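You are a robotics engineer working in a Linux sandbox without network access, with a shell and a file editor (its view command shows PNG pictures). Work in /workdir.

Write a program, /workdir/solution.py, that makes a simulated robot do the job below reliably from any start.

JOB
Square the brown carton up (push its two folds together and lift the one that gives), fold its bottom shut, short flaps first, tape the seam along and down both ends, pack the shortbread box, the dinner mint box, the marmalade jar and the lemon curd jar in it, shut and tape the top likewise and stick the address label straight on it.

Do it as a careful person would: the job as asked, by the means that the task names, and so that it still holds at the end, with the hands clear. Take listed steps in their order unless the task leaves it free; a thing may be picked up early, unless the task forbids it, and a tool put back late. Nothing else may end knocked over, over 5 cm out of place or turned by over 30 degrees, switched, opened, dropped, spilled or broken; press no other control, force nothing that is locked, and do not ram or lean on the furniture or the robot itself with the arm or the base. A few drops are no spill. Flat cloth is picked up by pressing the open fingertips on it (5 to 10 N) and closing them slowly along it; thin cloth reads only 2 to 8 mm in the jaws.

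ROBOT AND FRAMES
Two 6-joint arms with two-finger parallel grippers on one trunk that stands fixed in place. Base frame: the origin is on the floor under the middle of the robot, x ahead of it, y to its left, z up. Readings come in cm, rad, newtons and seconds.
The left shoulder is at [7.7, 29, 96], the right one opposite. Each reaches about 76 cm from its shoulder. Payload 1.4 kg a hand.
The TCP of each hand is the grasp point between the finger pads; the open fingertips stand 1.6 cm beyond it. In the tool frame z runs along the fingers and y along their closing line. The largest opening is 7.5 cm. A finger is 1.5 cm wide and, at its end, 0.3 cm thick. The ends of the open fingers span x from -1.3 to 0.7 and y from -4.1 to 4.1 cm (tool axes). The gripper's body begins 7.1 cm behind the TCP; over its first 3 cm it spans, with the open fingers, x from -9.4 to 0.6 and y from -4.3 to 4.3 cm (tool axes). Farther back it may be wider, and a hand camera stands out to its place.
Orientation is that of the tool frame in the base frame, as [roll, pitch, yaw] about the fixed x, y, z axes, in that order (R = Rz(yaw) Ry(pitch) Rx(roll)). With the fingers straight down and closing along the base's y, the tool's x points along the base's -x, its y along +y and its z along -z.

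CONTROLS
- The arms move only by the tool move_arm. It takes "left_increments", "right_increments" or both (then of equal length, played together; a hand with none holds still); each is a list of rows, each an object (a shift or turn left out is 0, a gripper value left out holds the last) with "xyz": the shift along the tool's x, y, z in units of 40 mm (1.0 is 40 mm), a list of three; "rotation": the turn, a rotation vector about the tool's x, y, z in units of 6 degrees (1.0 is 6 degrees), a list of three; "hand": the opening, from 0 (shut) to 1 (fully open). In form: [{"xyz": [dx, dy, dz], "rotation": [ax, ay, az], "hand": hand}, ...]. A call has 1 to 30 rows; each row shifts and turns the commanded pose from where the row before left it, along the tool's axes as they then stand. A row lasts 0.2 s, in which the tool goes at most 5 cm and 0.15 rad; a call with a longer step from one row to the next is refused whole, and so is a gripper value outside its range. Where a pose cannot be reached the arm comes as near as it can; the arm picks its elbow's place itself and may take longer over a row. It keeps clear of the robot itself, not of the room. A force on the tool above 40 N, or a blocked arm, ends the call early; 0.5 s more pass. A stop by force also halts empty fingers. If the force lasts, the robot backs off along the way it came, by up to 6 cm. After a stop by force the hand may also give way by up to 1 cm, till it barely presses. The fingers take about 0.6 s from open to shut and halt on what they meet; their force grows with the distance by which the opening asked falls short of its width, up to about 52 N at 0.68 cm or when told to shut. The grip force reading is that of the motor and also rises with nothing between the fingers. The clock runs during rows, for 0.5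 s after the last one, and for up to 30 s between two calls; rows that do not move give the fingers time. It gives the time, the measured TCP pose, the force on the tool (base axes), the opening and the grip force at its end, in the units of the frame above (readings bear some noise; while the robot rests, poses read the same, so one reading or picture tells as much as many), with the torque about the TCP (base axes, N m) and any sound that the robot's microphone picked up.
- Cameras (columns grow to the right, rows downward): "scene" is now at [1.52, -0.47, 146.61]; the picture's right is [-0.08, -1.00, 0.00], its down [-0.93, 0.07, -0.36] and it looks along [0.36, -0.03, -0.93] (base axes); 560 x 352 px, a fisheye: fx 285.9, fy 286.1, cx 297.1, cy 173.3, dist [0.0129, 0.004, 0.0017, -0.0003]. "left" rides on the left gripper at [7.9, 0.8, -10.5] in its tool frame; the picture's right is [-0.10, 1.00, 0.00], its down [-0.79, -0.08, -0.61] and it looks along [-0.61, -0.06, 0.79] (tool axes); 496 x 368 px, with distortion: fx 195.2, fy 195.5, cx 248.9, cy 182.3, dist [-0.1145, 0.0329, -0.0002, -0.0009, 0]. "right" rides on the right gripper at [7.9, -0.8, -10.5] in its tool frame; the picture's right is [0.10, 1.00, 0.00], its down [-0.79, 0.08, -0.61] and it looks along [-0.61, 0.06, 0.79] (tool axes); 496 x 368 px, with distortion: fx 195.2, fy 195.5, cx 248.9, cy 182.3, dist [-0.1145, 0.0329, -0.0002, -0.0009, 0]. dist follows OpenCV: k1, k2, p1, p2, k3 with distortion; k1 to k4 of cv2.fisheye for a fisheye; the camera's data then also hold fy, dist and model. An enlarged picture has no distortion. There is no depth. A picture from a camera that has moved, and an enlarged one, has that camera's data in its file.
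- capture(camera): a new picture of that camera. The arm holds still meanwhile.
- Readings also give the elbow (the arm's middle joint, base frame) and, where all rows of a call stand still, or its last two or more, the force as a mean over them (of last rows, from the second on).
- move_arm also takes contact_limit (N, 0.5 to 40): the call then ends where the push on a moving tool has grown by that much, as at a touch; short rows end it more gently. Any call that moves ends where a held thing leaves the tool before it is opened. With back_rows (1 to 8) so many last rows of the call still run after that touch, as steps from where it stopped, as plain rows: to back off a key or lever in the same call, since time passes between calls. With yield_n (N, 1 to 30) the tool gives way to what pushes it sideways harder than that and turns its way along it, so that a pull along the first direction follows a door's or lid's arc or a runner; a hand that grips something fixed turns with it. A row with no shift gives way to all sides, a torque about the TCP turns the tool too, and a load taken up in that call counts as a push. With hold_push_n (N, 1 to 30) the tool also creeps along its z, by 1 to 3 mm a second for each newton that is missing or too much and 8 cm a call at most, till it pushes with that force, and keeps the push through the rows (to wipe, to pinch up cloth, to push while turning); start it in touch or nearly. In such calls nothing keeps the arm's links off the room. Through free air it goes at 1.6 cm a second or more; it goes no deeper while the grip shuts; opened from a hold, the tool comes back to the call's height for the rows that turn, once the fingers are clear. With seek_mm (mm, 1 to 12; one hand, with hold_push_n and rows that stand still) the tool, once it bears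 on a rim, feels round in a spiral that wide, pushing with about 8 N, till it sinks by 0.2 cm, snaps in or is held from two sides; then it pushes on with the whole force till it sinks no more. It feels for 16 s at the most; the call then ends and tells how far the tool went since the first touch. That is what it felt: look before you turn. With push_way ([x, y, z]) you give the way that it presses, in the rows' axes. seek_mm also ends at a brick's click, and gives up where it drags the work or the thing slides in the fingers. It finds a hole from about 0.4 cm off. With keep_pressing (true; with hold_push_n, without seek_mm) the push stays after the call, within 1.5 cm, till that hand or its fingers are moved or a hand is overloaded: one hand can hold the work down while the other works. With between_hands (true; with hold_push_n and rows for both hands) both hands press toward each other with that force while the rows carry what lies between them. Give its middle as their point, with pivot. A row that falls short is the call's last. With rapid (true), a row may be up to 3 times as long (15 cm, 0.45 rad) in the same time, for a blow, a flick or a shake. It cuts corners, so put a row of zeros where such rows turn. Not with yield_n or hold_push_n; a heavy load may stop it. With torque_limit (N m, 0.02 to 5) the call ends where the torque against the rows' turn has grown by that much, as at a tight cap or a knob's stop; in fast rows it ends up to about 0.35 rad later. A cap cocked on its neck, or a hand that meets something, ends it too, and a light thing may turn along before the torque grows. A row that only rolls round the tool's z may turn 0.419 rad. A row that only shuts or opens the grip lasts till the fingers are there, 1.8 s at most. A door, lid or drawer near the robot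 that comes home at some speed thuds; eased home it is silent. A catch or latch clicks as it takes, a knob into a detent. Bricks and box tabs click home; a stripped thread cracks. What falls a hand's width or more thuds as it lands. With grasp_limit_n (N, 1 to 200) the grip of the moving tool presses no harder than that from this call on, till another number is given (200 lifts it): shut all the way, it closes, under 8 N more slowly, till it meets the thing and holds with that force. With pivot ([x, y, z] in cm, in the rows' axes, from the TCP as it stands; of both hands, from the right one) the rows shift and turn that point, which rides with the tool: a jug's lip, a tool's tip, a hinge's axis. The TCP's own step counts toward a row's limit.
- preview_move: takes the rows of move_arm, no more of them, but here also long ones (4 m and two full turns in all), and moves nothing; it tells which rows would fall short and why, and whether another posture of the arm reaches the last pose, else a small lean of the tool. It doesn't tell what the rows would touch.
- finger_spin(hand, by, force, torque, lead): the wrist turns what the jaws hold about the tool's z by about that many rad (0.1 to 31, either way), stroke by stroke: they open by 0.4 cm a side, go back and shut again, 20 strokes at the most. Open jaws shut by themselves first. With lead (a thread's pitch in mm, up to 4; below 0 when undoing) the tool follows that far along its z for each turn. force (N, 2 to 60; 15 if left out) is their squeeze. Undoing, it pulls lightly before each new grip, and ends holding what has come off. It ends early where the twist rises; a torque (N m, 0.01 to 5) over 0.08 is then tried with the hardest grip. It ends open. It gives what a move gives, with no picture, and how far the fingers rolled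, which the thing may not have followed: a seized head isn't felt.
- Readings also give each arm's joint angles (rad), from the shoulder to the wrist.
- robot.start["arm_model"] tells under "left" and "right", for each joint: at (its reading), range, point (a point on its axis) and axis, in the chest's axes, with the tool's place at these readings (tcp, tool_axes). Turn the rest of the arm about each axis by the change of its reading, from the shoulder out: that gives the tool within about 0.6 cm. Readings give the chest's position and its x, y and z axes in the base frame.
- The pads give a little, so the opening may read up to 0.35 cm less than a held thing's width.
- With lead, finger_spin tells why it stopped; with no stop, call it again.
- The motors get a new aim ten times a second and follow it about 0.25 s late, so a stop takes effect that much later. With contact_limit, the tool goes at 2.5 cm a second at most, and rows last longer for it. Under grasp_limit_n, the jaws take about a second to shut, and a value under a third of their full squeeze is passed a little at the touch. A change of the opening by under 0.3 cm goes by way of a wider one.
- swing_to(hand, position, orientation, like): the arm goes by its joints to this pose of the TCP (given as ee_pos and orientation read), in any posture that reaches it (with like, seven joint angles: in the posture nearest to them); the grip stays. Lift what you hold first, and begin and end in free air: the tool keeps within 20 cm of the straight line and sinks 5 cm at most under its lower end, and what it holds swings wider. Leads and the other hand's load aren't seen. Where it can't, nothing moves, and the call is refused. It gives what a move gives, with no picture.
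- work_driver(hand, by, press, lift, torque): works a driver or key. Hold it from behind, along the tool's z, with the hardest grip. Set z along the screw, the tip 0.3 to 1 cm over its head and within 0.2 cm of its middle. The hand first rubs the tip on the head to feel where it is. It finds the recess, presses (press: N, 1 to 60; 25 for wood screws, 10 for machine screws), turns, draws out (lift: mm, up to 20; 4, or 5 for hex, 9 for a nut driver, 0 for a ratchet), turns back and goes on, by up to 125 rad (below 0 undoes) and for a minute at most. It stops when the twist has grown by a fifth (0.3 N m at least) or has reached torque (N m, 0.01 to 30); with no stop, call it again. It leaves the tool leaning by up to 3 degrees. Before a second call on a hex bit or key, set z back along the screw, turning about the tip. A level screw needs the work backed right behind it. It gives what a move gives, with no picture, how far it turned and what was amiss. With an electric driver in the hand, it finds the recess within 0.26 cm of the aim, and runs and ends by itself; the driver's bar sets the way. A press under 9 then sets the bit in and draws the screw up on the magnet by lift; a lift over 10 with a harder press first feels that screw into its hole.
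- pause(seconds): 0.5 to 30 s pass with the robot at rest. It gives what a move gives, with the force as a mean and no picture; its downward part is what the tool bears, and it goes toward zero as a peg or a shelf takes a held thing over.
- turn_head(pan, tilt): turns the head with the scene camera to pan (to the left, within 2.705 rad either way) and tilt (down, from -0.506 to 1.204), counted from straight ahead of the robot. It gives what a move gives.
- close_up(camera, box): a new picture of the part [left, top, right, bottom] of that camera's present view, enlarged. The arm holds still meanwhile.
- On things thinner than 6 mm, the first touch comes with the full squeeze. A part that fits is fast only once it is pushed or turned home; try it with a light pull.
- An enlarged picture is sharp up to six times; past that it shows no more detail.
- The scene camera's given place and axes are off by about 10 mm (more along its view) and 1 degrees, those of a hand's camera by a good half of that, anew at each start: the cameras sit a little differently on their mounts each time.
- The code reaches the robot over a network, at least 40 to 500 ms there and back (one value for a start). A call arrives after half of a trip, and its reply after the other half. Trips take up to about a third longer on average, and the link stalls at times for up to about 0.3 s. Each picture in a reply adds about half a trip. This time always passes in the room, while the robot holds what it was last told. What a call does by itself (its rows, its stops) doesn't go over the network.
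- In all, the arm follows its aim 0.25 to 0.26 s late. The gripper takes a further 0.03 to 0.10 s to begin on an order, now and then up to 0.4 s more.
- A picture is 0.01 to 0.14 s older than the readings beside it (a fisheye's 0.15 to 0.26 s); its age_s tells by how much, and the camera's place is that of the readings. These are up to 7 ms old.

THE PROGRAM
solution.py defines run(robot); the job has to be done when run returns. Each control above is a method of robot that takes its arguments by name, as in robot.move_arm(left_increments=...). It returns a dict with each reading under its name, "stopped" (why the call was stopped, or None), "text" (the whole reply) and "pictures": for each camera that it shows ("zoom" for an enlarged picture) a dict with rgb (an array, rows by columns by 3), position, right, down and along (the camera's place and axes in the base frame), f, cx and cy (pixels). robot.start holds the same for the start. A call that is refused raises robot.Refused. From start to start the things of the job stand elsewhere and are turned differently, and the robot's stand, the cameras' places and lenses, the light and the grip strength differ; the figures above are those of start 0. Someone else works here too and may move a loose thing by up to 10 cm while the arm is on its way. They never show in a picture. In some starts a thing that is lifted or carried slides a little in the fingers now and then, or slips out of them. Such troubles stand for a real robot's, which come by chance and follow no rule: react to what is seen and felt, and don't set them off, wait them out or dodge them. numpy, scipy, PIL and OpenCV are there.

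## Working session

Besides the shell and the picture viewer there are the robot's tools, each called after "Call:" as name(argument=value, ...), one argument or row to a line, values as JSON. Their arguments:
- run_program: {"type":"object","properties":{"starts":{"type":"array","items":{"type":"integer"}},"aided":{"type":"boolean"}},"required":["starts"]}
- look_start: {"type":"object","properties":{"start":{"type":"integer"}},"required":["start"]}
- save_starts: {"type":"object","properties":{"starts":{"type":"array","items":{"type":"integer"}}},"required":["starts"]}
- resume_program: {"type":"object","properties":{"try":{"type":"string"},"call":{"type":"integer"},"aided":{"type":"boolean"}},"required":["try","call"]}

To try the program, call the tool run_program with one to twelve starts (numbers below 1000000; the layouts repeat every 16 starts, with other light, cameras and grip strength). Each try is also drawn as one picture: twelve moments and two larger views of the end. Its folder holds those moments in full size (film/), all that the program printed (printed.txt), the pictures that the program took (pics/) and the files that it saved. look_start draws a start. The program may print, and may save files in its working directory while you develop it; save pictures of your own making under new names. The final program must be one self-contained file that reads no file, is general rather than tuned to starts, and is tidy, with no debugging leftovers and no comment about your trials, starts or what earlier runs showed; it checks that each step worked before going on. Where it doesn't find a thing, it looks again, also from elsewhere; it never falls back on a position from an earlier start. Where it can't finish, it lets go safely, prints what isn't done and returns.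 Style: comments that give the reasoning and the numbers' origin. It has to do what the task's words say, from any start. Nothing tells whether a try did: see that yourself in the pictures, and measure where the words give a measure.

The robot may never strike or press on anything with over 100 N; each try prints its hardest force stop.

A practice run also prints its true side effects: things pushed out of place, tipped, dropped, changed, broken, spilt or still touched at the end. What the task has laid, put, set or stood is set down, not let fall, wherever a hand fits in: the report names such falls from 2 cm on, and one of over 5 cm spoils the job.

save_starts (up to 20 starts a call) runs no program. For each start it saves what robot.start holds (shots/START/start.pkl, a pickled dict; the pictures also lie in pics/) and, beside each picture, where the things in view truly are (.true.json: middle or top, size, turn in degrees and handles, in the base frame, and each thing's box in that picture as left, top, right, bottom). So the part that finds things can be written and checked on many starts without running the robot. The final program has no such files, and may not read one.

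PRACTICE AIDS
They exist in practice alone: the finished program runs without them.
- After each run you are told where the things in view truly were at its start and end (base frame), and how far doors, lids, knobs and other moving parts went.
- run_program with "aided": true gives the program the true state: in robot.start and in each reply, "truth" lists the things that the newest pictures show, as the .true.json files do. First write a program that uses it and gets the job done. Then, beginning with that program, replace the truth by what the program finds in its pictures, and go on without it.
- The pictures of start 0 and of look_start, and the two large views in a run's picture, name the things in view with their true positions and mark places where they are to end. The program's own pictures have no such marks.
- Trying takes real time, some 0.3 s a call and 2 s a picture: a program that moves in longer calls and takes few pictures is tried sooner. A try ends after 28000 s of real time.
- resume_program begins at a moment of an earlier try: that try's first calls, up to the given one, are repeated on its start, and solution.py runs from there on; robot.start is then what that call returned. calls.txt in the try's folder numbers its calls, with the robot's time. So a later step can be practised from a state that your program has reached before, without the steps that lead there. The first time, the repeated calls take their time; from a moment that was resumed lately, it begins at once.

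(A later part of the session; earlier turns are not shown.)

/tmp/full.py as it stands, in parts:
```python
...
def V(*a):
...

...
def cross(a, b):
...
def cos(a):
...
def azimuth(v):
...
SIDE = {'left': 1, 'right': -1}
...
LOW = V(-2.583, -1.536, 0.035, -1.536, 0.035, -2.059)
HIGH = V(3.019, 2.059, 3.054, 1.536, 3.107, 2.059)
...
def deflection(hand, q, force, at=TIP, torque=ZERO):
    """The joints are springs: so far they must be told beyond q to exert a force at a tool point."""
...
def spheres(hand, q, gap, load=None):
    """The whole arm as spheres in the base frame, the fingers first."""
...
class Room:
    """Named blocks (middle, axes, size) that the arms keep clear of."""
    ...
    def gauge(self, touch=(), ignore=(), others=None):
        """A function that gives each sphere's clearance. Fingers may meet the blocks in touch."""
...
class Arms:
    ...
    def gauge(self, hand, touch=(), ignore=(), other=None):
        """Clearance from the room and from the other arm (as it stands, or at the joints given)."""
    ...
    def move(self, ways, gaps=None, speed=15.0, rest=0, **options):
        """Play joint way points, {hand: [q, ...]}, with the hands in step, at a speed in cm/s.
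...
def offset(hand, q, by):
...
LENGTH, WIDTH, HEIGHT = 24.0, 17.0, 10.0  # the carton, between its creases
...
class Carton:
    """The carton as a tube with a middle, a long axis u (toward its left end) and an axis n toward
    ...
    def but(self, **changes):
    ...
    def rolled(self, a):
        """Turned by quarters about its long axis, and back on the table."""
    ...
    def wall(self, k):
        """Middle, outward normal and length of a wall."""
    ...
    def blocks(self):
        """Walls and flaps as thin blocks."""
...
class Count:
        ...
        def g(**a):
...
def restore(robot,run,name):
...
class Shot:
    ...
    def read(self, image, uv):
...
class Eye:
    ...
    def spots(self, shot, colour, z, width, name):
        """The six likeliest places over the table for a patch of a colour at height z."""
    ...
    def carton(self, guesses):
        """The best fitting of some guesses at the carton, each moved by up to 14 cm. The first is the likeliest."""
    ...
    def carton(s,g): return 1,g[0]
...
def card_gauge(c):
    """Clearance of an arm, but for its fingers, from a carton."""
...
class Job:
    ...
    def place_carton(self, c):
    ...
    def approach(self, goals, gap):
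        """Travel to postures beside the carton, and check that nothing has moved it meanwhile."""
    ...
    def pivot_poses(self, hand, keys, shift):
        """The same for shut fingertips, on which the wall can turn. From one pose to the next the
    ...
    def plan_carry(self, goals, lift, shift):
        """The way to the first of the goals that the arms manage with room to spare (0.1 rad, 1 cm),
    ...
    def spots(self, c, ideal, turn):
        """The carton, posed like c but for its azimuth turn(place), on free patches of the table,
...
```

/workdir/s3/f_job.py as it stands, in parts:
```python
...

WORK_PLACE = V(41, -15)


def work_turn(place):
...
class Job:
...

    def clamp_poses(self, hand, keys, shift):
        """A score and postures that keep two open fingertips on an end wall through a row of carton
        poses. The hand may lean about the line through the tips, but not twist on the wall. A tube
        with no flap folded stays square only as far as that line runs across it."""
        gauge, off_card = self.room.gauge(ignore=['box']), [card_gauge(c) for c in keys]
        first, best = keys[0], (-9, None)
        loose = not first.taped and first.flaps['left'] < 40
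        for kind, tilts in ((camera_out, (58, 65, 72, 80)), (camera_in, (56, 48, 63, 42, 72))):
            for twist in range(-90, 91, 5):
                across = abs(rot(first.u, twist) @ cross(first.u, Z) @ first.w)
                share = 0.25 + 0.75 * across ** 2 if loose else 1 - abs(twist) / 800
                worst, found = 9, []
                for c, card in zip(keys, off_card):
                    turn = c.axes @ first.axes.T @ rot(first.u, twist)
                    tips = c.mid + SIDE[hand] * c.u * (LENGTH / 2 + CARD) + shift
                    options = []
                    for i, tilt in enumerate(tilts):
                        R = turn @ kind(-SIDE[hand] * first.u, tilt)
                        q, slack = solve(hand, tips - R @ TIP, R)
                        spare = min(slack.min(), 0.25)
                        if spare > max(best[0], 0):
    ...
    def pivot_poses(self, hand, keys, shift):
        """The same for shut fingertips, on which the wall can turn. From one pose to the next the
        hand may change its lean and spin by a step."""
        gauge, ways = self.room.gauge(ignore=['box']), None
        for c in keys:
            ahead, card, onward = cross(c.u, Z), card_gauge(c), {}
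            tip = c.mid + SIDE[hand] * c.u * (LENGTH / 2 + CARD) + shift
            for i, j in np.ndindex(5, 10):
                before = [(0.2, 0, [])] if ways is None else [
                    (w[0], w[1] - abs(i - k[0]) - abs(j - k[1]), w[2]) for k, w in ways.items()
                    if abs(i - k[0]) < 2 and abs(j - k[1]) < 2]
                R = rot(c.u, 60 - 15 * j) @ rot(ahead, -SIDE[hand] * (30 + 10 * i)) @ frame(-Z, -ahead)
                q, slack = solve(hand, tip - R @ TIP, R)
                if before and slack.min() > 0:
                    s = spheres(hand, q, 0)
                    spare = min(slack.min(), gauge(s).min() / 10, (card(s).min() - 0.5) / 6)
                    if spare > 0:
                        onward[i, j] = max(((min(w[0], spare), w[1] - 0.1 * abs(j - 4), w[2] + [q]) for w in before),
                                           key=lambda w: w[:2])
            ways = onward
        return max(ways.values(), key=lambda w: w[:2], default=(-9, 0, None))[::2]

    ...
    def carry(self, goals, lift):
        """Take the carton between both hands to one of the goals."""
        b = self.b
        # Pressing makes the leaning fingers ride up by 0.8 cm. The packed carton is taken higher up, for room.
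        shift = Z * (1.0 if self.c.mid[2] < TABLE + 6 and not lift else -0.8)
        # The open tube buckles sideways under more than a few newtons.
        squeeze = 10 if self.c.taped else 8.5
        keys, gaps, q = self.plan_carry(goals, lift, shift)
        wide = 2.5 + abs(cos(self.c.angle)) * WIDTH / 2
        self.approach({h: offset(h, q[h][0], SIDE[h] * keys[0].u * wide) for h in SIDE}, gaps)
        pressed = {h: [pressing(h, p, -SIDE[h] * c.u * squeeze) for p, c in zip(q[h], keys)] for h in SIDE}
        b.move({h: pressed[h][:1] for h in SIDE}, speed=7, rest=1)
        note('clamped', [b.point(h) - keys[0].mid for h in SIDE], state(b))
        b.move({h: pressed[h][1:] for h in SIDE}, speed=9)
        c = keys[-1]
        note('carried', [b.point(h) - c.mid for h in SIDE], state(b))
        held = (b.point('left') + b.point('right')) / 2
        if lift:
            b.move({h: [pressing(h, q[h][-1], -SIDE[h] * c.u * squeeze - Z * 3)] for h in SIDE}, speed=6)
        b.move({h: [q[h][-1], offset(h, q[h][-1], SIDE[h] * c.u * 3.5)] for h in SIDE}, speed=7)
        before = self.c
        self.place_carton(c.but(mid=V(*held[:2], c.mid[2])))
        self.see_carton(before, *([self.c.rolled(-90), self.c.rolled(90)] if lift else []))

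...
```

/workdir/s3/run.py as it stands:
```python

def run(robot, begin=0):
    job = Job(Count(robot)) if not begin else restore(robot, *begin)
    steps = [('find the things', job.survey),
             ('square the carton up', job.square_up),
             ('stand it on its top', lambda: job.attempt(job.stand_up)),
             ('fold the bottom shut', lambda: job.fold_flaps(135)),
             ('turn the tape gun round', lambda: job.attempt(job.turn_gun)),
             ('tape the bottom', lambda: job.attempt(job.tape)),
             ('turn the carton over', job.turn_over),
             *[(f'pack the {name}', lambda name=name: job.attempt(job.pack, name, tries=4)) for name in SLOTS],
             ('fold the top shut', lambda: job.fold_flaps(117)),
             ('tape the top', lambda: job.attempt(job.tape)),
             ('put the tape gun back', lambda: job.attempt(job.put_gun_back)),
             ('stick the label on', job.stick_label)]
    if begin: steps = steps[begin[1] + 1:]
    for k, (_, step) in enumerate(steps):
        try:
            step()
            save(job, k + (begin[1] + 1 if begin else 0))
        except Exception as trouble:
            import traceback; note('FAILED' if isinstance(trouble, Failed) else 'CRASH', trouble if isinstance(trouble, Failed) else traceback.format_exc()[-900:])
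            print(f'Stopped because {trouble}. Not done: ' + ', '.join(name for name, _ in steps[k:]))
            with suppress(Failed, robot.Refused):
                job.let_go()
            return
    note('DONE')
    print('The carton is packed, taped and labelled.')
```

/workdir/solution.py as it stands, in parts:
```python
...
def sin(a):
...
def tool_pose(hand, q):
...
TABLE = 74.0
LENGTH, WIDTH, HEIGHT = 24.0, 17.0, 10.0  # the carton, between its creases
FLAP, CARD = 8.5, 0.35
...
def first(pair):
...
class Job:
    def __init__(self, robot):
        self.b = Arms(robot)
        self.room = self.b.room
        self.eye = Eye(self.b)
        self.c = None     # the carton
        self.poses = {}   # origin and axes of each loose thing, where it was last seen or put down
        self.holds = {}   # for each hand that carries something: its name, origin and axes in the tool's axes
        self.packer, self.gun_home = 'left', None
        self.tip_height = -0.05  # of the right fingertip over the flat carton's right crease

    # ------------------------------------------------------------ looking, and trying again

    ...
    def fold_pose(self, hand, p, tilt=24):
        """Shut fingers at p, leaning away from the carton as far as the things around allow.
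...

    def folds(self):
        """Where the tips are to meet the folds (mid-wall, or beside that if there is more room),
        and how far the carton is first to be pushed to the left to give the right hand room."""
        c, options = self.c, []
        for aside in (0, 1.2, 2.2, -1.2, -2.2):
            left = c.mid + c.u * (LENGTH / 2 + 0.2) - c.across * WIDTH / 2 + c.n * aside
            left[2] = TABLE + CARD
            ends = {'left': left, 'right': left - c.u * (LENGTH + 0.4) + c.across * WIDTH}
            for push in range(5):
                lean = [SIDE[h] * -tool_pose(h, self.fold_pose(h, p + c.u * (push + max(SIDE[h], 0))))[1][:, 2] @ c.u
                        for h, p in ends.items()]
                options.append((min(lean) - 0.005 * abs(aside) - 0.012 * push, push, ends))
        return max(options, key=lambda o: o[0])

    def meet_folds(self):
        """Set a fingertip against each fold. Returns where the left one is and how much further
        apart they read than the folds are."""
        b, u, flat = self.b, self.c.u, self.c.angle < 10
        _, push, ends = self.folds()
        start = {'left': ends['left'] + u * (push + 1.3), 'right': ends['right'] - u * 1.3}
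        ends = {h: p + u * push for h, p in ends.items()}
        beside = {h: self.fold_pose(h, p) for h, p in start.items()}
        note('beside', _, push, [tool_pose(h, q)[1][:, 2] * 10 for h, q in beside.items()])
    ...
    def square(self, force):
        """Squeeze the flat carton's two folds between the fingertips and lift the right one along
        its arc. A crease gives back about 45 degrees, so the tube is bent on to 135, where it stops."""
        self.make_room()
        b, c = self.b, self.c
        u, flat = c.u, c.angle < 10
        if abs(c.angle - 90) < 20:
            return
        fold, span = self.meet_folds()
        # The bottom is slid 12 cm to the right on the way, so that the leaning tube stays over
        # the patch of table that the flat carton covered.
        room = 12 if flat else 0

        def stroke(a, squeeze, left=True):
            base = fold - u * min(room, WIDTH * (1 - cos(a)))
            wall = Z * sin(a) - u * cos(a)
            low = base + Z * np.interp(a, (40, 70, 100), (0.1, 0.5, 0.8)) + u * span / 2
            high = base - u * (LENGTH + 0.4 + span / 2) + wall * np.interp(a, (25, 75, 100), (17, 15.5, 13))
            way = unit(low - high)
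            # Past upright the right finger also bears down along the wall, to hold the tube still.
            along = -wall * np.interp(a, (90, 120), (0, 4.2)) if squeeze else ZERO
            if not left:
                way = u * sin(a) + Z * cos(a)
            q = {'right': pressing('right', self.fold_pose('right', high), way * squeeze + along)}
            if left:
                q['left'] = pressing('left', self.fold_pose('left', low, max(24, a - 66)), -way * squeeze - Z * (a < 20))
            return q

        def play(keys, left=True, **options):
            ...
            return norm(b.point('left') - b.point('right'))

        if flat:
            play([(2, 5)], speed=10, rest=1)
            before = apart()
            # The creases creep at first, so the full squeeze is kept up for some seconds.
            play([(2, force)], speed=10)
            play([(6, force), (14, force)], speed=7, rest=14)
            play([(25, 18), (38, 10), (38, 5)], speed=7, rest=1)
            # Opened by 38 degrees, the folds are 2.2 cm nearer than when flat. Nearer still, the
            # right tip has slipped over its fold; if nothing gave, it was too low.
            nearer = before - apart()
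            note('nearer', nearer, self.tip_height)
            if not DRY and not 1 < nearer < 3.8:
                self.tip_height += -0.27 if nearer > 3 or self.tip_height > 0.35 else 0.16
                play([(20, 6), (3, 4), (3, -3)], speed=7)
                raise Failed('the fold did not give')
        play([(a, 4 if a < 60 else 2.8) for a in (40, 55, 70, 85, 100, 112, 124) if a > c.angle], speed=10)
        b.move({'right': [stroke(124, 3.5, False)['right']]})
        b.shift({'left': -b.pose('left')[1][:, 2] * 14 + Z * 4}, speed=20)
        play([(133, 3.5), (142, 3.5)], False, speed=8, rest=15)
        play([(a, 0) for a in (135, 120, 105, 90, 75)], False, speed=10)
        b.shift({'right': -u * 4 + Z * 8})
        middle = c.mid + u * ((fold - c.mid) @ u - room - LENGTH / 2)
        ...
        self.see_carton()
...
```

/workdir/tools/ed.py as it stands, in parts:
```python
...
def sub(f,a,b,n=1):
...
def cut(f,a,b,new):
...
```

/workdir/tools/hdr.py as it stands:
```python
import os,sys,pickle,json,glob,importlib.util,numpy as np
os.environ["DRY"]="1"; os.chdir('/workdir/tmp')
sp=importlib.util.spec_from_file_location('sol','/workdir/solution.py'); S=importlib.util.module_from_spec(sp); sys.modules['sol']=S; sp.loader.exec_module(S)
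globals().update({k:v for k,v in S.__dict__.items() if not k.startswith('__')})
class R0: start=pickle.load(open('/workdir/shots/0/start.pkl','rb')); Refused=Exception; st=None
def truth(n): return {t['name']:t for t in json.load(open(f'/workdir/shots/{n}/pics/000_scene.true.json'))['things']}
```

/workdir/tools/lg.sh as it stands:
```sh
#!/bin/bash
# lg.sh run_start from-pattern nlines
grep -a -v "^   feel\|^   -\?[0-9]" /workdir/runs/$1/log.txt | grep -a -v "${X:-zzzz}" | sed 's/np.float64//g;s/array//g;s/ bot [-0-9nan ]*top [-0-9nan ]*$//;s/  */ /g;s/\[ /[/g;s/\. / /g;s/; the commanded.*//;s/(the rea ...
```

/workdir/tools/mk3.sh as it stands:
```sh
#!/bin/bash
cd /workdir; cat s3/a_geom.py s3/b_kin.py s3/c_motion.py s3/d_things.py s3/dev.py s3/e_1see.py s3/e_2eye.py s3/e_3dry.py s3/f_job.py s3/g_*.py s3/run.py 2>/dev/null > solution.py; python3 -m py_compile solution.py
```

```bash
cd /workdir; W=170 tools/lg.sh 065_start1 "ckpt 5" 30; cat > /tmp/t.py <<'EOF'
exec(open('/workdir/tools/hdr.py').read())
j=restore(R0(),'065_start1',5)
c=j.c; j.place_carton(Carton(c.mid, c.u, -c.n, taped=True))
c=j.c.but(angle=90); c=c.rolled(90 if c.n @ cross(Z, c.u) > -0.7 else -90)
keys,gaps,q=j.plan_carry(j.spots(c,V(38,-8),lambda p:88),2.0,Z*-0.8)
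deck=Room(); g=deck.gauge()
for h in SIDE:
  for p,k in zip(q[h],keys):
    pp=np.clip(p+deflection(h,p,-SIDE[h]*k.u*10),LOW+.03,HIGH-.03)
    a,b=g(spheres(h,p,gaps[h])),g(spheres(h,pp,gaps[h]))
    print(h,round(a.min(),1),a.argmin(),round(b.min(),1),b.argmin(),spheres(h,pp,gaps[h])[b.argmin()],pp)
EOF
python3 /tmp/t.py; cat tmp/log.txt | tail -3
```

```text
== ckpt 5 call 243 t 484.3
carry [38 -8 82.8] 88 0.07 [7.5, 0]
 !! 244 left hand out of reach, approached as far as the arm can: row 26 (row 26: the arm would meet the robot's body; short by 1.2 cm and 0.035 rad)
AGAIN stand_up a pose is out of reach
 !! 247 left hand out of reach, approached as far as the arm can: row 1 (row 1: the arm would meet the robot's body; short by 1.2 cm and 0.0 rad)
anchor left [0 0.1 -0.1] {'right'}
anchor right [0 0.1 0 ] set()
 see#252 0.96 [37.8 -6.1 87.2] 136 n-1 a90 [0, 0, 1, 0] | err [0.2 -0.2 -0.4] 0 a90 [0, 0, 0, 0] res 0.1
carry [38 -8 82.8] 88 0.07 [7.5, 0]
 !! 259 left hand out of reach, approached as far as the arm can: row 26 (row 26: the arm would meet the robot's body; short by 1.1 cm and 0.035 rad)
AGAIN stand_up a pose is out of reach
 !! 262 left hand out of reach, approached as far as the arm can: row 1 (row 1: the arm would meet the robot's body; short by 1.2 cm and 0.0 rad)
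anchor left [0 0 -0.1] {'right'}
anchor right [0 0 0.] set()
 see#267 0.94 [37.8 -6.1 87.3] 136 n-1 a90 [0, 0, 1, 0] | err [0.2 -0.2 -0.3] 0 a90 [0, 0, 0, 0] res 0.1
carry [38 -8 82.8] 88 0.07 [7.5, 0]
 !! 274 left hand out of reach, approached as far as the arm can: row 26 (row 26: the arm would meet the robot's body; short by 1.0 cm and 0.035 rad)
FAILED a pose is out of reach
 !! 276 left hand out of reach, approached as far as the arm can: row 1 (row 1: the arm would meet the robot's body; short by 1.2 cm and 0.0 rad)
anchor left [-0.1 0.1 -0.1] {'right'}
anchor right [0.1 0.1 0.1] set()
left 0.9 52 2.0 53 [19.2  8.9 89.3  0.7] [ 1.2  0.3  2.8 -1.4  2.1 -0.4]
left 0.9 56 2.0 56 [20.6 11.7 87.1  2.1] [ 1.2  0.1  2.8 -1.2  2.1 -0.4]
left 2.7 56 4.5 56 [22.5 13.1 91.9  2.1] [ 1.  -0.3  2.7 -0.6  1.8 -0.3]
left 5.8 56 7.9 56 [24.8 14.7 94.6  2.1] [ 0.8 -0.4  2.6 -0.3  1.4 -0.3]
left 8.4 56 10.4 56 [27.2 16.1 95.3  2.1] [ 0.6 -0.3  2.4 -0.2  1.  -0.2]
left 10.5 56 12.0 56 [29.7 17.2 94.2  2.1] [ 0.4 -0.1  2.3 -0.1  0.7 -0.2]
left 12.5 56 13.3 68 [  9.9  28.6 106.3   4. ] [ 0.3  0.2  2.1  0.1  0.5 -0.3]
left 11.7 68 11.7 68 [ 13.5  27.5 104.7   4. ] [ 0.3  0.6  1.7  0.7  0.3 -0.7]
left 8.1 68 8.1 68 [ 16.7  26.6 101.1   4. ] [ 0.3  1.1  1.2  1.3  0.2 -1.1]
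left 7.7 68 7.7 68 [ 16.9  26.6 100.7   4. ] [ 0.3  1.1  1.2  1.3  0.2 -1.1]
right 10.3 68 10.2 68 [ 15.7 -29.  103.2   4. ] [ 0.1  0.8  1.3  1.3  0.5 -1.1]
right 10.5 68 10.5 68 [ 15.4 -29.  103.5   4. ] [ 0.1  0.8  1.3  1.3  0.5 -1.1]
right 11.7 68 11.7 68 [ 13.9 -29.5 104.7   4. ] [ 0.1  0.6  1.5  1.1  0.4 -0.8]
right 11.6 68 11.7 68 [ 14.  -30.  104.7   4. ] [ 0.   0.6  1.5  1.1  0.3 -0.9]
right 12.6 68 12.6 68 [ 12.4 -30.2 105.6   4. ] [-0.   0.4  1.8  0.8  0.3 -0.6]
right 13.1 68 11.9 56 [ 30.3 -28.5  91.1   2.1] [-0.1  0.3  2.1  0.4  0.3 -0.4]
right 10.7 56 9.3 56 [ 27.9 -28.5  89.5   2.1] [-0.1  0.2  2.3  0.1  0.4 -0.2]
right 8.5 56 7.3 56 [ 25.9 -28.4  87.2   2.1] [-0.1  0.2  2.5 -0.1  0.4 -0.1]
right 6.8 56 5.8 56 [ 24.4 -28.4  84.6   2.1] [-0.1  0.2  2.6 -0.3  0.5 -0.1]
right 6.8 56 5.8 56 [ 24.4 -28.4  82.6   2.1] [-0.1  0.3  2.6 -0.4  0.5 -0.1]
carry [38.  -8.  82.8] 88 0.07 [7.5, 0]
```

```bash
cd /workdir; cat tools/ed.py; cat > /tmp/e.py <<'EOF'
exec(open('/workdir/tools/ed.py').read())
sub('f',"""    def clamp_poses(self, hand, keys, shift):""","""    def arm_room(self, hand, keys):
        \"\"\"For each of a row of carton poses, a function that gives an arm's clearance from the things
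        around. At the first and last, the hand also needs room to stand off from the wall.\"\"\"
        gauge = self.room.gauge(ignore=['box'])

        def at_end(c):
            out = np.r_[SIDE[hand] * c.u * (STAND_OFF + abs(cos(self.c.angle)) * WIDTH / 4), 0]
            return lambda s: np.minimum(gauge(s), gauge(s + out) + 0.7)
        return [at_end(keys[0])] + [gauge] * (len(keys) - 2) + [at_end(keys[-1])]

    def clamp_poses(self, hand, keys, shift):""")
sub('f',"""        gauge, off_card = self.room.gauge(ignore=['box']), [card_gauge(c) for c in keys]""","""        gauges, off_card = self.arm_room(hand, keys), [card_gauge(c) for c in keys]""")
sub('f',"for c, card in zip(keys, off_card):","for c, gauge, card in zip(keys, gauges, off_card):")
sub('f',"""        gauge, ways = self.room.gauge(ignore=['box']), None
        for c in keys:""","""        ways = None
        for c, gauge in zip(keys, self.arm_room(hand, keys)):""")
sub('f',"wide = 2.5 + abs(cos(self.c.angle)) * WIDTH / 2","wide = STAND_OFF + abs(cos(self.c.angle)) * WIDTH / 2")
sub('f',"offset(h, q[h][-1], SIDE[h] * c.u * 3.5)] for h in SIDE}, speed=7)","offset(h, q[h][-1], SIDE[h] * c.u * (STAND_OFF + 0.5))] for h in SIDE}, speed=7)")
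sub('f',"WORK_PLACE = V(41, -15)\n","WORK_PLACE = V(41, -15)\nSTAND_OFF = 2.2  # of the fingertips from the end walls, before and after carrying\n")
EOF
python3 /tmp/e.py; tools/mk3.sh; time python3 /tmp/t.py 2>&1 | cut -c1-100; cat tmp/log.txt | tail -3
```

```text
import os,re
os.chdir('/workdir/s3')
F={'a':'a_geom.py','b':'b_kin.py','c':'c_motion.py','d':'d_things.py','dev':'dev.py','see':'e_1see.py','eye':'e_2eye.py','dry':'e_3dry.py','f':'f_job.py','flaps':'g_1flaps.py','tape':'g_2tape.py','pack':'g_3pack.py','label':'g_4label.py','run':'run.py'}
def sub(f,a,b,n=1):
    f=F[f]; s=open(f).read(); assert a in s,(f,a); open(f,'w').write(s.replace(a,b) if n==0 else s.replace(a,b,n))
def cut(f,a,b,new):
    f=F[f]; s=open(f).read(); i=s.index(a); j=s.index(b,i) if b else len(s); open(f,'w').write(s[:i]+new+s[j:])
Traceback (most recent call last):
  File "/tmp/t.py", line 5, in <module>
    keys,gaps,q=j.plan_carry(j.spots(c,V(38,-8),lambda p:88),2.0,Z*-0.8)
                ~~~~~~~~~~~~^^^^^^^^^^^^^^^^^^^^^^^^^^^^^^^^^^^^^^^^^^^^
  File "/workdir/solution.py", line 1555, in plan_carry
    raise Unplanned('the arms cannot move the carton to any free place')
sol.Unplanned: the arms cannot move the carton to any free place
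carry [38.  -8.  82.8] 88 0.07 [7.5, 0]
real	0m10.268s
user	0m10.392s
sys	0m0.067s
```

```bash
cd /workdir; cat > /tmp/t.py <<'EOF'
exec(open('/workdir/tools/hdr.py').read())
j=restore(R0(),'065_start1',5)
c=j.c; j.place_carton(Carton(c.mid, c.u, -c.n, taped=True))
c=j.c.but(angle=90)
for k,v in j.room.blocks.items():
    if not k.startswith('box'): print(k,v[0],round(azimuth(v[1][:,0])),v[2])
for sh in (-0.8,0.5,2):
  for h in SIDE: print(sh,h,j.clamp_poses(h,[c,c],Z*sh)[0],j.pivot_poses(h,[c,c],Z*sh)[0])
goals=j.spots(c,V(39,-9),lambda p:94); print(len(goals),[g.mid[:2] for g in goals[:8]])
try:
    keys,gaps,q=j.plan_carry(goals,0,Z*-0.8); print(gaps,keys[-1].mid)
except Failed as e: print(e)
EOF
time python3 /tmp/t.py 2>&1 | cut -c1-200; cat tmp/log.txt | tail -1
```

```text
deck [ 4.5  0.  84. ] 0 [24. 86. 10.]
pole [ -4.   0. 120.] 0 [ 6.  6. 70.]
table [45.4 -8.3 69. ] 0 [ 60. 102.  10.]
wall [ 35.4 -65.8 100. ] 0 [110.  10. 100.]
wall counter [53.4 70.2 66.5] 0 [60. 50. 50.]
wall left [ 59.4  62.2 100. ] 0 [36. 36. 60.]
wall back [69.1  0.2 95. ] 0 [  8. 100.  60.]
label feeder [ 54.  -22.8  77.7] -7 [14.2 12.   7.6]
dinner mint box [53.6 29.  75.5] -78 [9.  4.5 3. ]
lemon curd jar [40.3 28.2 77. ] 0 [5.2 5.2 6. ]
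marmalade jar [30.2 24.6 77. ] 0 [5.2 5.2 6. ]
shortbread box [48.1 16.7 75.8] -22 [11.   5.   3.6]
gun body [ 42.7 -35.6  76.9] 38 [17.5 12.5  5.8]
gun handle [ 31.5 -46.4  76.9] 38 [13.  3.  3.]
-0.8 left -0.0070073414826892465 0.2
-0.8 right -0.003489305559650265 0.2
0.5 left 0.007061088197865913 0.2
0.5 right 0.0890958094393386 0.2
2 left 0.0647643579121557 0.2
2 right 0.16435886593329085 0.2
33 [array([36., -4.]), array([38., -2.]), array([40., -2.]), array([ 34., -10.]), array([34., -8.]), array([ 34., -12.]), array([34., -6.]), array([36., -2.])]
{'left': 0, 'right': 0} [36.  -4.  87.2]
carry [36.  -4.  87.2] 94 0.16 [0, 0]
real	0m1.524s
user	0m1.664s
sys	0m0.060s
```

```bash
cd /workdir; cat s3/g_3pack.py
```

```text
    # ------------------------------------------------------------ the goods

    def pinches(self, name, packing, margin=0):
        """Ways to pinch a thing where it stands, the best first, as (score, hand, posture). For
        packing the hand has to stand as it will in the carton: tilted by 6 on a box, by 40 on a jar."""
        mid, axes, size = self.room.blocks[name]
        jar, found = abs(size[0] - size[1]) < 0.1, []
        gauge = self.room.gauge(['box'] if self.c.angle < 10 else [], [name])
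        for hand in [self.packer] if packing else SIDE:
            if jar:
                outward = azimuth(mid - V(6, 30 * SIDE[hand], 0))
                ways = [(heading(outward + a), tilt, 0, 0, abs(a) / 300 + abs(tilt - 40) / 200)
                        for a in range(-120, 121, 15) for tilt in ((40,) if packing else (0, 20, 40, 50, 58))]
            elif packing:
                ways = [(s * axes[:, 0], 6, lean, size[0] / 2 - 2.4, abs(lean) / 30)
                        for s in (1, -1) for lean in (0, 6, -6)]
            else:
                ways = [(rot(Z, skew) @ axes[:, 0] * s, tilt, lean, along, (abs(lean) + abs(skew) + 2 * abs(along)) / 30)
                        for s in (1, -1) for tilt in (0, 15, 30, 42, 49) for along in (0, -1.5, -3, 2)
                        for lean, skew in [(0, 0)] + [k * V(*a) for k in (1, -1) for a in ((7, 0), (10, 10), (10, 18), (12, 27))]]
            for way, tilt, lean, along, cost in ways:
                R = rot(way, lean) @ camera_out(way, tilt)
                tip = V(*mid[:2], TABLE + (3.6 if jar else 1.2 + abs(lean) / 30)) + way * along
                p = tip - R @ TIP + jar * way * TIP[2] * sin(tilt)
                q, slack = solve(hand, p, R)
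                above, slack_above = solve(hand, p + Z * 7, R)
                spare = min(slack.min(), slack_above.min())
                if spare > 0.035 + 0.07 * margin:
                    clear = min(gauge(spheres(hand, k, 7.5)).min() for k in (q, above))
                    if clear > 0.4 + 0.35 * margin:
                        found.append((min(clear, 0.9) + 3 * min(spare, 0.25) - cost - 0.3 * (hand == 'right'), hand, q))
        return sorted(found, key=lambda f: -f[0])

    def pick(self, name, choose):
        """Pinch a thing as choose() says, by hand and posture, and lift it. Returns the hand."""
        b, size = self.b, GOODS[name]
        self.see(name)
        for _ in range(4):
            hand, q = choose()
            mid, axes = self.poses[name]
            self.rest([OTHER[hand]])
            b.travel({hand: offset(hand, q, Z * 7)}, 7.5)
            # It may have been moved while the arm was on its way.
            support, seen, turned = self.eye.below(name, mid, axes, hand)
            note('  below', support, seen - mid, azimuth(turned[:, 0]) - azimuth(axes[:, 0]))
            if support > 0.55 and norm((seen - mid)[:2]) < 1.7 and turned[:, 0] @ axes[:, 0] > cos(10):
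                break
            self.rest()
            self.see(name)
            if norm(self.poses[name][0] - mid) < 0.6 and self.poses[name][1][:, 0] @ axes[:, 0] > cos(5):
                b.travel({hand: offset(hand, q, Z * 7)}, 7.5)
                seen = seen if support > 0.55 else mid
                break
        else:
            raise Failed(f'the {name} does not stay put')
        # Part of what the hand's camera sees as an offset is the hand's unknown lean.
        aside = 0.6 * (seen - mid) * (1, 1, 0)
        q = offset(hand, q, aside)
        b.move({hand: [offset(hand, q, Z * z) for z in (5, 2.5, 0)]}, speed=9)
        b.grip(hand, 0, grasp_limit_n=25)
        note('pinch', name, hand, b.gap(hand), b.point(hand) - mid)
        if not size[1] - 0.8 < b.gap(hand) < size[1] + 1.6 and not DRY:
            b.grip(hand, 7.5)
            b.shift({hand: Z * 7})
            raise Failed(f'the {name} is not in the hand')
        self.hold(hand, name, mid + aside, axes)
        b.move({hand: [pressing(hand, offset(hand, q, Z * z), Z * GOODS_WEIGHT, ZERO) for z in (0, 3.5, 7)]}, speed=12)
        return hand

    def set_down(self, hand, q, height, opening):
        """Lower what the hand holds from `height` to the posture q, let go and rise again."""
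        b, name = self.b, self.holds[hand][0]
        way = [offset(hand, q, Z * z) for z in np.linspace(height, 0, int(height / 3) + 2)]
        b.travel({hand: pressing(hand, way[0], Z * GOODS_WEIGHT, ZERO)})
        b.move({hand: [pressing(hand, k, Z * GOODS_WEIGHT, ZERO) for k in way[1:-1]]}, speed=12)
        b.move({hand: [offset(hand, q, -Z * 0.3)]}, speed=5)
        short = b.pose(hand)[0][2] - tool_pose(hand, q)[0][2]
        note('set', short, b.gap(hand), state(b)[:50])
        if short > 2.2 or b.gap(hand) < 1 and not DRY:
            b.move({hand: way[::-1]}, speed=12)
            raise Failed(f'the {name} could not be set down')
        self.poses[name] = self.held(hand)
        self.release(hand, min(7.5, b.gap(hand) + opening))
        b.move({hand: way[-2::-1]}, speed=14)

    def stand(self, hand, mid, axes):
        name, at, held = self.holds[hand]
        self.set_down(hand, reach(hand, mid, axes @ held.T, at), 7, 3)
        self.place(name, mid, axes)

    def plan_move(self, name, free):
        """The best way to stand a thing elsewhere, clear of the blocks in `free` too: a score, whether
        it can be taken for packing there, its middle and axes there, and the hand and posture to pinch it."""
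        places, kinds, options = self.free_places(name, free), set(), [(-99, False)]
        for score, hand, q in self.pinches(name, False):
            kind = (hand, *np.round(tool_pose(hand, q)[1][:, 2] * 1.6))
            if kind not in kinds and len(kinds) < 9:
                kinds.add(kind)
                rating, *place = self.best_place(name, hand, q, places)
                options += [(rating + 2 * score, *place, hand, q)] if place else []
        return max(options, key=first)

    def bring(self, name, free):
        plan = []

        def choose():
            plan[:] = self.plan_move(name, free)
            expect(plan[2:], f'the {name} cannot be stood anywhere better')
            note('place', name, plan[4], plan[0], self.room.blocks[name][0], plan[2])
            return plan[4:]

        self.stand(self.pick(name, choose), *plan[2:4])
        self.rest()

    def fetch(self, name):
        """Bring a thing to where it can be taken for packing, after any other that takes up that place."""
        blocks = self.room.blocks
        if not self.plan_move(name, {})[1]:
            for other in [n for n in GOODS if n != name and n in blocks]:
                block = blocks.pop(other)
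                plan = self.plan_move(name, {})
                blocks[other] = block
                if plan[1]:
                    self.bring(other, {'wanted': (*plan[2:4], GOODS[name] + 5)})
                    break
        self.bring(name, {})

    def free_places(self, name, free):
        """Free places on the table for a thing, the best first, as (score, middle, turn)."""
        mid, axes, size = self.room.blocks[name]
        others = Room()
        others.blocks = {**self.room.blocks, **free}
        gauge, eye, options = others.gauge(ignore=['table', name]), self.eye, []
        for x in np.arange(max(eye.front + 4, 24), 62, 3):
            for y in np.arange(eye.side + 98, -20, -2.5):
                for turn in (0, 30, -30, 60, -60, 90, -90):
                    there, T = V(x, y, mid[2]), rot(Z, turn)
                    body = outline(there, T @ axes, size)
                    clear = min(gauge(body).min(), body[:, 0].min() - eye.front, eye.side + 102 - body[:, 1].max())
                    if clear > 2.2:
                        options.append((min(clear, 5) - 0.06 * norm(there[:2] - V(38, 25)) - abs(turn) / 150, there, T))
        return sorted(options, key=lambda o: -o[0])

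    def best_place(self, name, hand, q, places):
        """For a thing pinched at posture q: the first four parts of such a plan, at the best of the places."""
        mid, axes, size = was = self.room.blocks[name]
        p, R = tool_pose(hand, q)
        gauge, best = self.room.gauge(ignore=[name]), (-99,)
        for score, there, T in places:
            if score < best[0]:
                break
            q, slack = solve(hand, there + T @ (p - mid), T @ R)
            if slack.min() > 0.12 and gauge(spheres(hand, q, 7.5)).min() > 0.2:
                self.room.blocks[name] = block = (there, T @ axes, size)
                cost = 0 if self.pinches(name, True, 1) else 3 if self.pinches(name, True) else 6
                best = max(best, (score - cost, cost < 6, *block[:2]), key=first)
        self.room.blocks[name] = was
        return best

    def slot(self, name, hand):
        """Where a thing's middle goes in the carton, and the hand's axes there. With its camera the hand
        is 20 cm long, so it only fits in lengthwise; it leans so that the fingers' roots clear the side wall."""
        c, (u, w), size = self.c, SLOTS[name], GOODS[name]
        R = rot(c.u, math.copysign(8, -w)) @ camera_out(-SIDE[hand] * c.u, 40 if 'jar' in name else 6)
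        return c.at(u * SIDE[hand], w, CARD + 0.3 + size[2] / 2 - HEIGHT), R

    def pack(self, name):
        b = self.b

        def choose():
            for _ in range(3):
                ways = self.pinches(name, True)
                if ways:
                    return ways[0][1:]
                self.fetch(name)
                self.see(name)
            raise Failed(f'the {name} cannot be taken')

        self.see_carton()
        hand = self.pick(name, choose)
        q = reach(hand, *self.slot(name, hand), self.holds[hand][1])
        note('pack', name, hand, whois(b, hand, q, GOODS[name][1] + 1), whois(b, hand, offset(hand, q, Z * 10), GOODS[name][1]))
        told_inside(self, hand, q, name)
        self.set_down(hand, q, 20.5, 1.2)
        self.room.drop(name)
        told_packed(self, name, hand)
        self.rest([hand])

    def choose_packer(self):
        """The left hand packs if it reaches into the carton well enough, else the right one."""
        def spare(hand):
            poses = [(*self.slot(name, hand), 0 if 'jar' in name else 3) for name in SLOTS]
            return min(solve(hand, p - SIDE[hand] * self.c.u * along, R)[1].min() for p, R, along in poses)
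        self.packer = 'left' if spare('left') > min(0.0, spare('right')) else 'right'
        note('packer', self.packer, spare('left'), spare('right'))

    def make_room(self):
        """Stand aside the goods that are behind the carton or too near its left fold."""
        c = self.c
        fold = c.mid + c.u * LENGTH / 2 - c.across * WIDTH / 2
        zone = Room()
        zone.blocks = {'fold': (V(*(fold + c.u * 2.5)[:2], TABLE), c.axes, V(8, 20, 18)),
                       'behind': (V(50, fold[1] - 50, TABLE), I3, V(100, 100, 20))}
        for name in sorted(GOODS, key=lambda n: self.room.blocks[n][0][0]):
            if zone.gauge()(outline(*self.room.blocks[name])).min() < 0:
                self.bring(name, zone.blocks)
```

```bash
cd /workdir; cat > /tmp/e.py <<'EOF'
exec(open('/workdir/tools/ed.py').read())
sub('f',"""        self.tip_height = -0.05  # of the right fingertip over the flat carton's right crease
""","""        self.tip_height = -0.05  # of the right fingertip over the flat carton's right crease
        self.patch = None  # where its left crease lay at first
""")
cut('f',"    def folds(self):","    def meet_folds(self):",'''    def folds(self):
        """Where the tips are to meet the folds (mid-wall, or beside that if there is more room), and how far
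        the carton is first to be pushed to the left: back onto its patch, or to give the right hand room."""
        c, options = self.c, []
        crease = c.mid + c.u * (LENGTH / 2 + 0.2) - c.across * WIDTH / 2
        crease[2] = TABLE + CARD
        if self.patch is None or (crease - self.patch) @ c.u > 0:
            self.patch = crease
        astray = min(9, (self.patch - crease) @ c.u) * (c.angle < 10)
        for aside in (0, 1.2, 2.2, -1.2, -2.2):
            left = crease + c.n * aside
            ends = {'left': left, 'right': left - c.u * (LENGTH + 0.4) + c.across * WIDTH}
            for push in astray + np.arange(5):
                lean = [SIDE[h] * -tool_pose(h, self.fold_pose(h, p + c.u * (push + max(SIDE[h], 0))))[1][:, 2] @ c.u
                        for h, p in ends.items()]
                options.append((min(lean) - 0.005 * abs(aside) - 0.012 * push, push, ends))
        return max(options, key=first)

''')
cut('f',"        # The bottom is slid 12 cm to the right on the way","            wall = Z * sin(a)",'''        # The bottom is slid 12 cm to the right on the way, so that the leaning tube stays over the patch
        # that the flat carton covered. The left tip would dig into the table, so it rises first.
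        room = np.clip(12 + (fold - self.patch) @ u, 0, 12)

        def stroke(a, squeeze, left=True):
            base = fold - u * np.interp(a, (max(52, c.angle), 115), (0, room))
''')
sub('f',"np.interp(a, (40, 70, 100), (0.1, 0.5, 0.8))","np.interp(a, (38, 52, 100), (0.1, 0.55, 0.9))")
sub('f',"""            play([(25, 18), (38, 10), (38, 5)], speed=7, rest=1)
""","""            play([(15, 12), (26, 8), (38, 5)], speed=7, rest=1)
""")
sub('f',"for a in (40, 55, 70, 85, 100, 112, 124) if a > c.angle]","for a in (40, 52, 66, 82, 98, 112, 124) if a > c.angle]")
sub('run',"    if begin: steps = steps[begin[1] + 1:]\n","    steps = steps[:UPTO + 1]\n    if begin: steps = steps[begin[1] + 1:]\n")
sub('run',"def run(robot, begin=0):","UPTO = 99\ndef run(robot, begin=0):")
EOF
python3 /tmp/e.py; cp s3/run.py s3/run_main.txt; cat > tools/mkr.sh <<'EOF'
#!/bin/bash
# mkr.sh upto [begin]
cd /workdir; sed "s/^UPTO = 99/UPTO = ${1:-99}/; s/begin=0):/begin=${2:-0}):/" s3/run_main.txt > s3/run.py; tools/mk3.sh; cp s3/run_main.txt s3/run.py
EOF
chmod +x tools/mkr.sh; tools/mk3.sh; cat tools/dryc.sh; W=70 G='FAILED\|CRASH\|AGAIN\|DONE' tools/dryc.sh 1 4; tools/mkr.sh 2; grep -n "^UPTO\|^def run" solution.py
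```

```text
#!/bin/bash
G=${G:-'^carry\|packer\|^place\|^work [0-2-]'} /workdir/tools/dryall.sh "$@" | awk '/^#/{printf "\n"} {printf "%s; ",$0}' | sed 's/place /P /g;s/shortbread box/S/g;s/dinner mint box/M/g;s/marmalade jar/J1/g;s/lemon curd jar/J2/g;s/ 7[57]\.[0-9]\]/]/g;s/ 77 \?\]/]/g;s/carry/c/g;s/ 8[27]\.[68]\]/]/g;s/ 79.3\]/]/g;s/\[7.5, 7.5\]/TT/g;s/\[7.5, 0\]/Tp/g;s/\[0, 7.5\]/pT/g;s/\[0, 0\]/pp/g;s/ 88 / /g'; echo; date

#1 dry ok 200 s 91 calls; AGAIN to_work the arms cannot move the carton to any free place; AGAIN to_work the arms cannot move the carton to any free place; FAILED the arms cannot move the carton to any free place; 
#4 dry ok 730 s 282 calls; DONE; 
2233:UPTO = 2
2234:def run(robot, begin=0):
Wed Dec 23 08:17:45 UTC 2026
```

```bash
cd /workdir; cat > /tmp/e.py <<'EOF'
exec(open('/workdir/tools/ed.py').read())
cut('f',"    def arm_room(self, hand, keys):","    def clamp_poses",'''    def stand_off(self):
        """How far from the middle of its end wall a hand begins to close in on the carton."""
        return 2.2 + abs(cos(self.c.angle)) * WIDTH / 2

    def arm_room(self, hand, keys):
        """For each of a row of carton poses, a function that gives an arm's clearance from the things
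        around. At the first and last, the hand also needs room to stand off from the wall."""
        gauge = self.room.gauge(ignore=['box'])

        def at_end(c, off):
            return lambda s: np.minimum(gauge(s), gauge(s + np.r_[SIDE[hand] * c.u * off, 0]) + 0.7)
        return [at_end(keys[0], min(self.stand_off(), 4))] + [gauge] * (len(keys) - 2) + [at_end(keys[-1], 1.2)]

''')
sub('f',"STAND_OFF = 2.2  # of the fingertips from the end walls, before and after carrying\n","")
sub('f',"""        wide = STAND_OFF + abs(cos(self.c.angle)) * WIDTH / 2
        self.approach({h: offset(h, q[h][0], SIDE[h] * keys[0].u * wide) for h in SIDE}, gaps)
""","""        self.approach({h: offset(h, q[h][0], SIDE[h] * keys[0].u * self.stand_off()) for h in SIDE}, gaps)
""")
sub('f',"""        b.move({h: [q[h][-1], offset(h, q[h][-1], SIDE[h] * c.u * (STAND_OFF + 0.5))] for h in SIDE}, speed=7)
""","""        gauge = self.room.gauge(ignore=['box'])
        clear = {h: max((offset(h, q[h][-1], SIDE[h] * c.u * off) for off in (3.5, 2.3, 1.2)),
                        key=lambda k: min(0.3, gauge(spheres(h, k, gaps[h])).min())) for h in SIDE}
        b.move({h: [q[h][-1], clear[h]] for h in SIDE}, speed=7)
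""")
EOF
python3 /tmp/e.py; tools/mk3.sh;  W=70 G='^carry\|^work\|FAILED\|CRASH\|AGAIN\|DONE' tools/dryc.sh 1 0
```

```text
#1 dry ok 717 s 275 calls; c [36 -2] 94 0.06 pT; c [38 -2] 0.14 pT; work 1.21 21 -7.43 -50.1; c [38 -4] 136 0.08 Tp; work 1.21 21 1.21 0.0; c [36 -4] 94 0.16 pp; c [38 -8] 0.15 Tp; c [36 -10] 0.08 Tp; work 0.31 29 0.41 -41.2; c [36 -4] 94 0.18 Tp; c [38 0] 140 0.16 pp; AGAIN to_work no free way for the left arm; work 0.31 29 -1.48 -41.2; c [38 0] 140 0.16 pp; work 0.31 29 0.21 -0.0; DONE; 
#0 dry ok 743 s 301 calls; c [40 -8] 0.15 Tp; work 3.0 49 -2.62 -45.0; c [44 -16] 127 0.18 Tp; work 3.0 44 3.0 -0.0; c [44 -8] 0.17 Tp; c [40 -10] 0.09 Tp; work 3.0 44 0.63 -43.0; c [44 -16] 127 0.18 Tp; work 3.0 44 3.0 0.0; c [46 2] 146 0.12 Tp; DONE; 
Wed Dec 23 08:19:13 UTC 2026
```

```bash
cd /workdir; tools/mkr.sh 99; grep -n "^UPTO\|^def run" solution.py
```

```text
2237:UPTO = 99
2238:def run(robot, begin=0):
```

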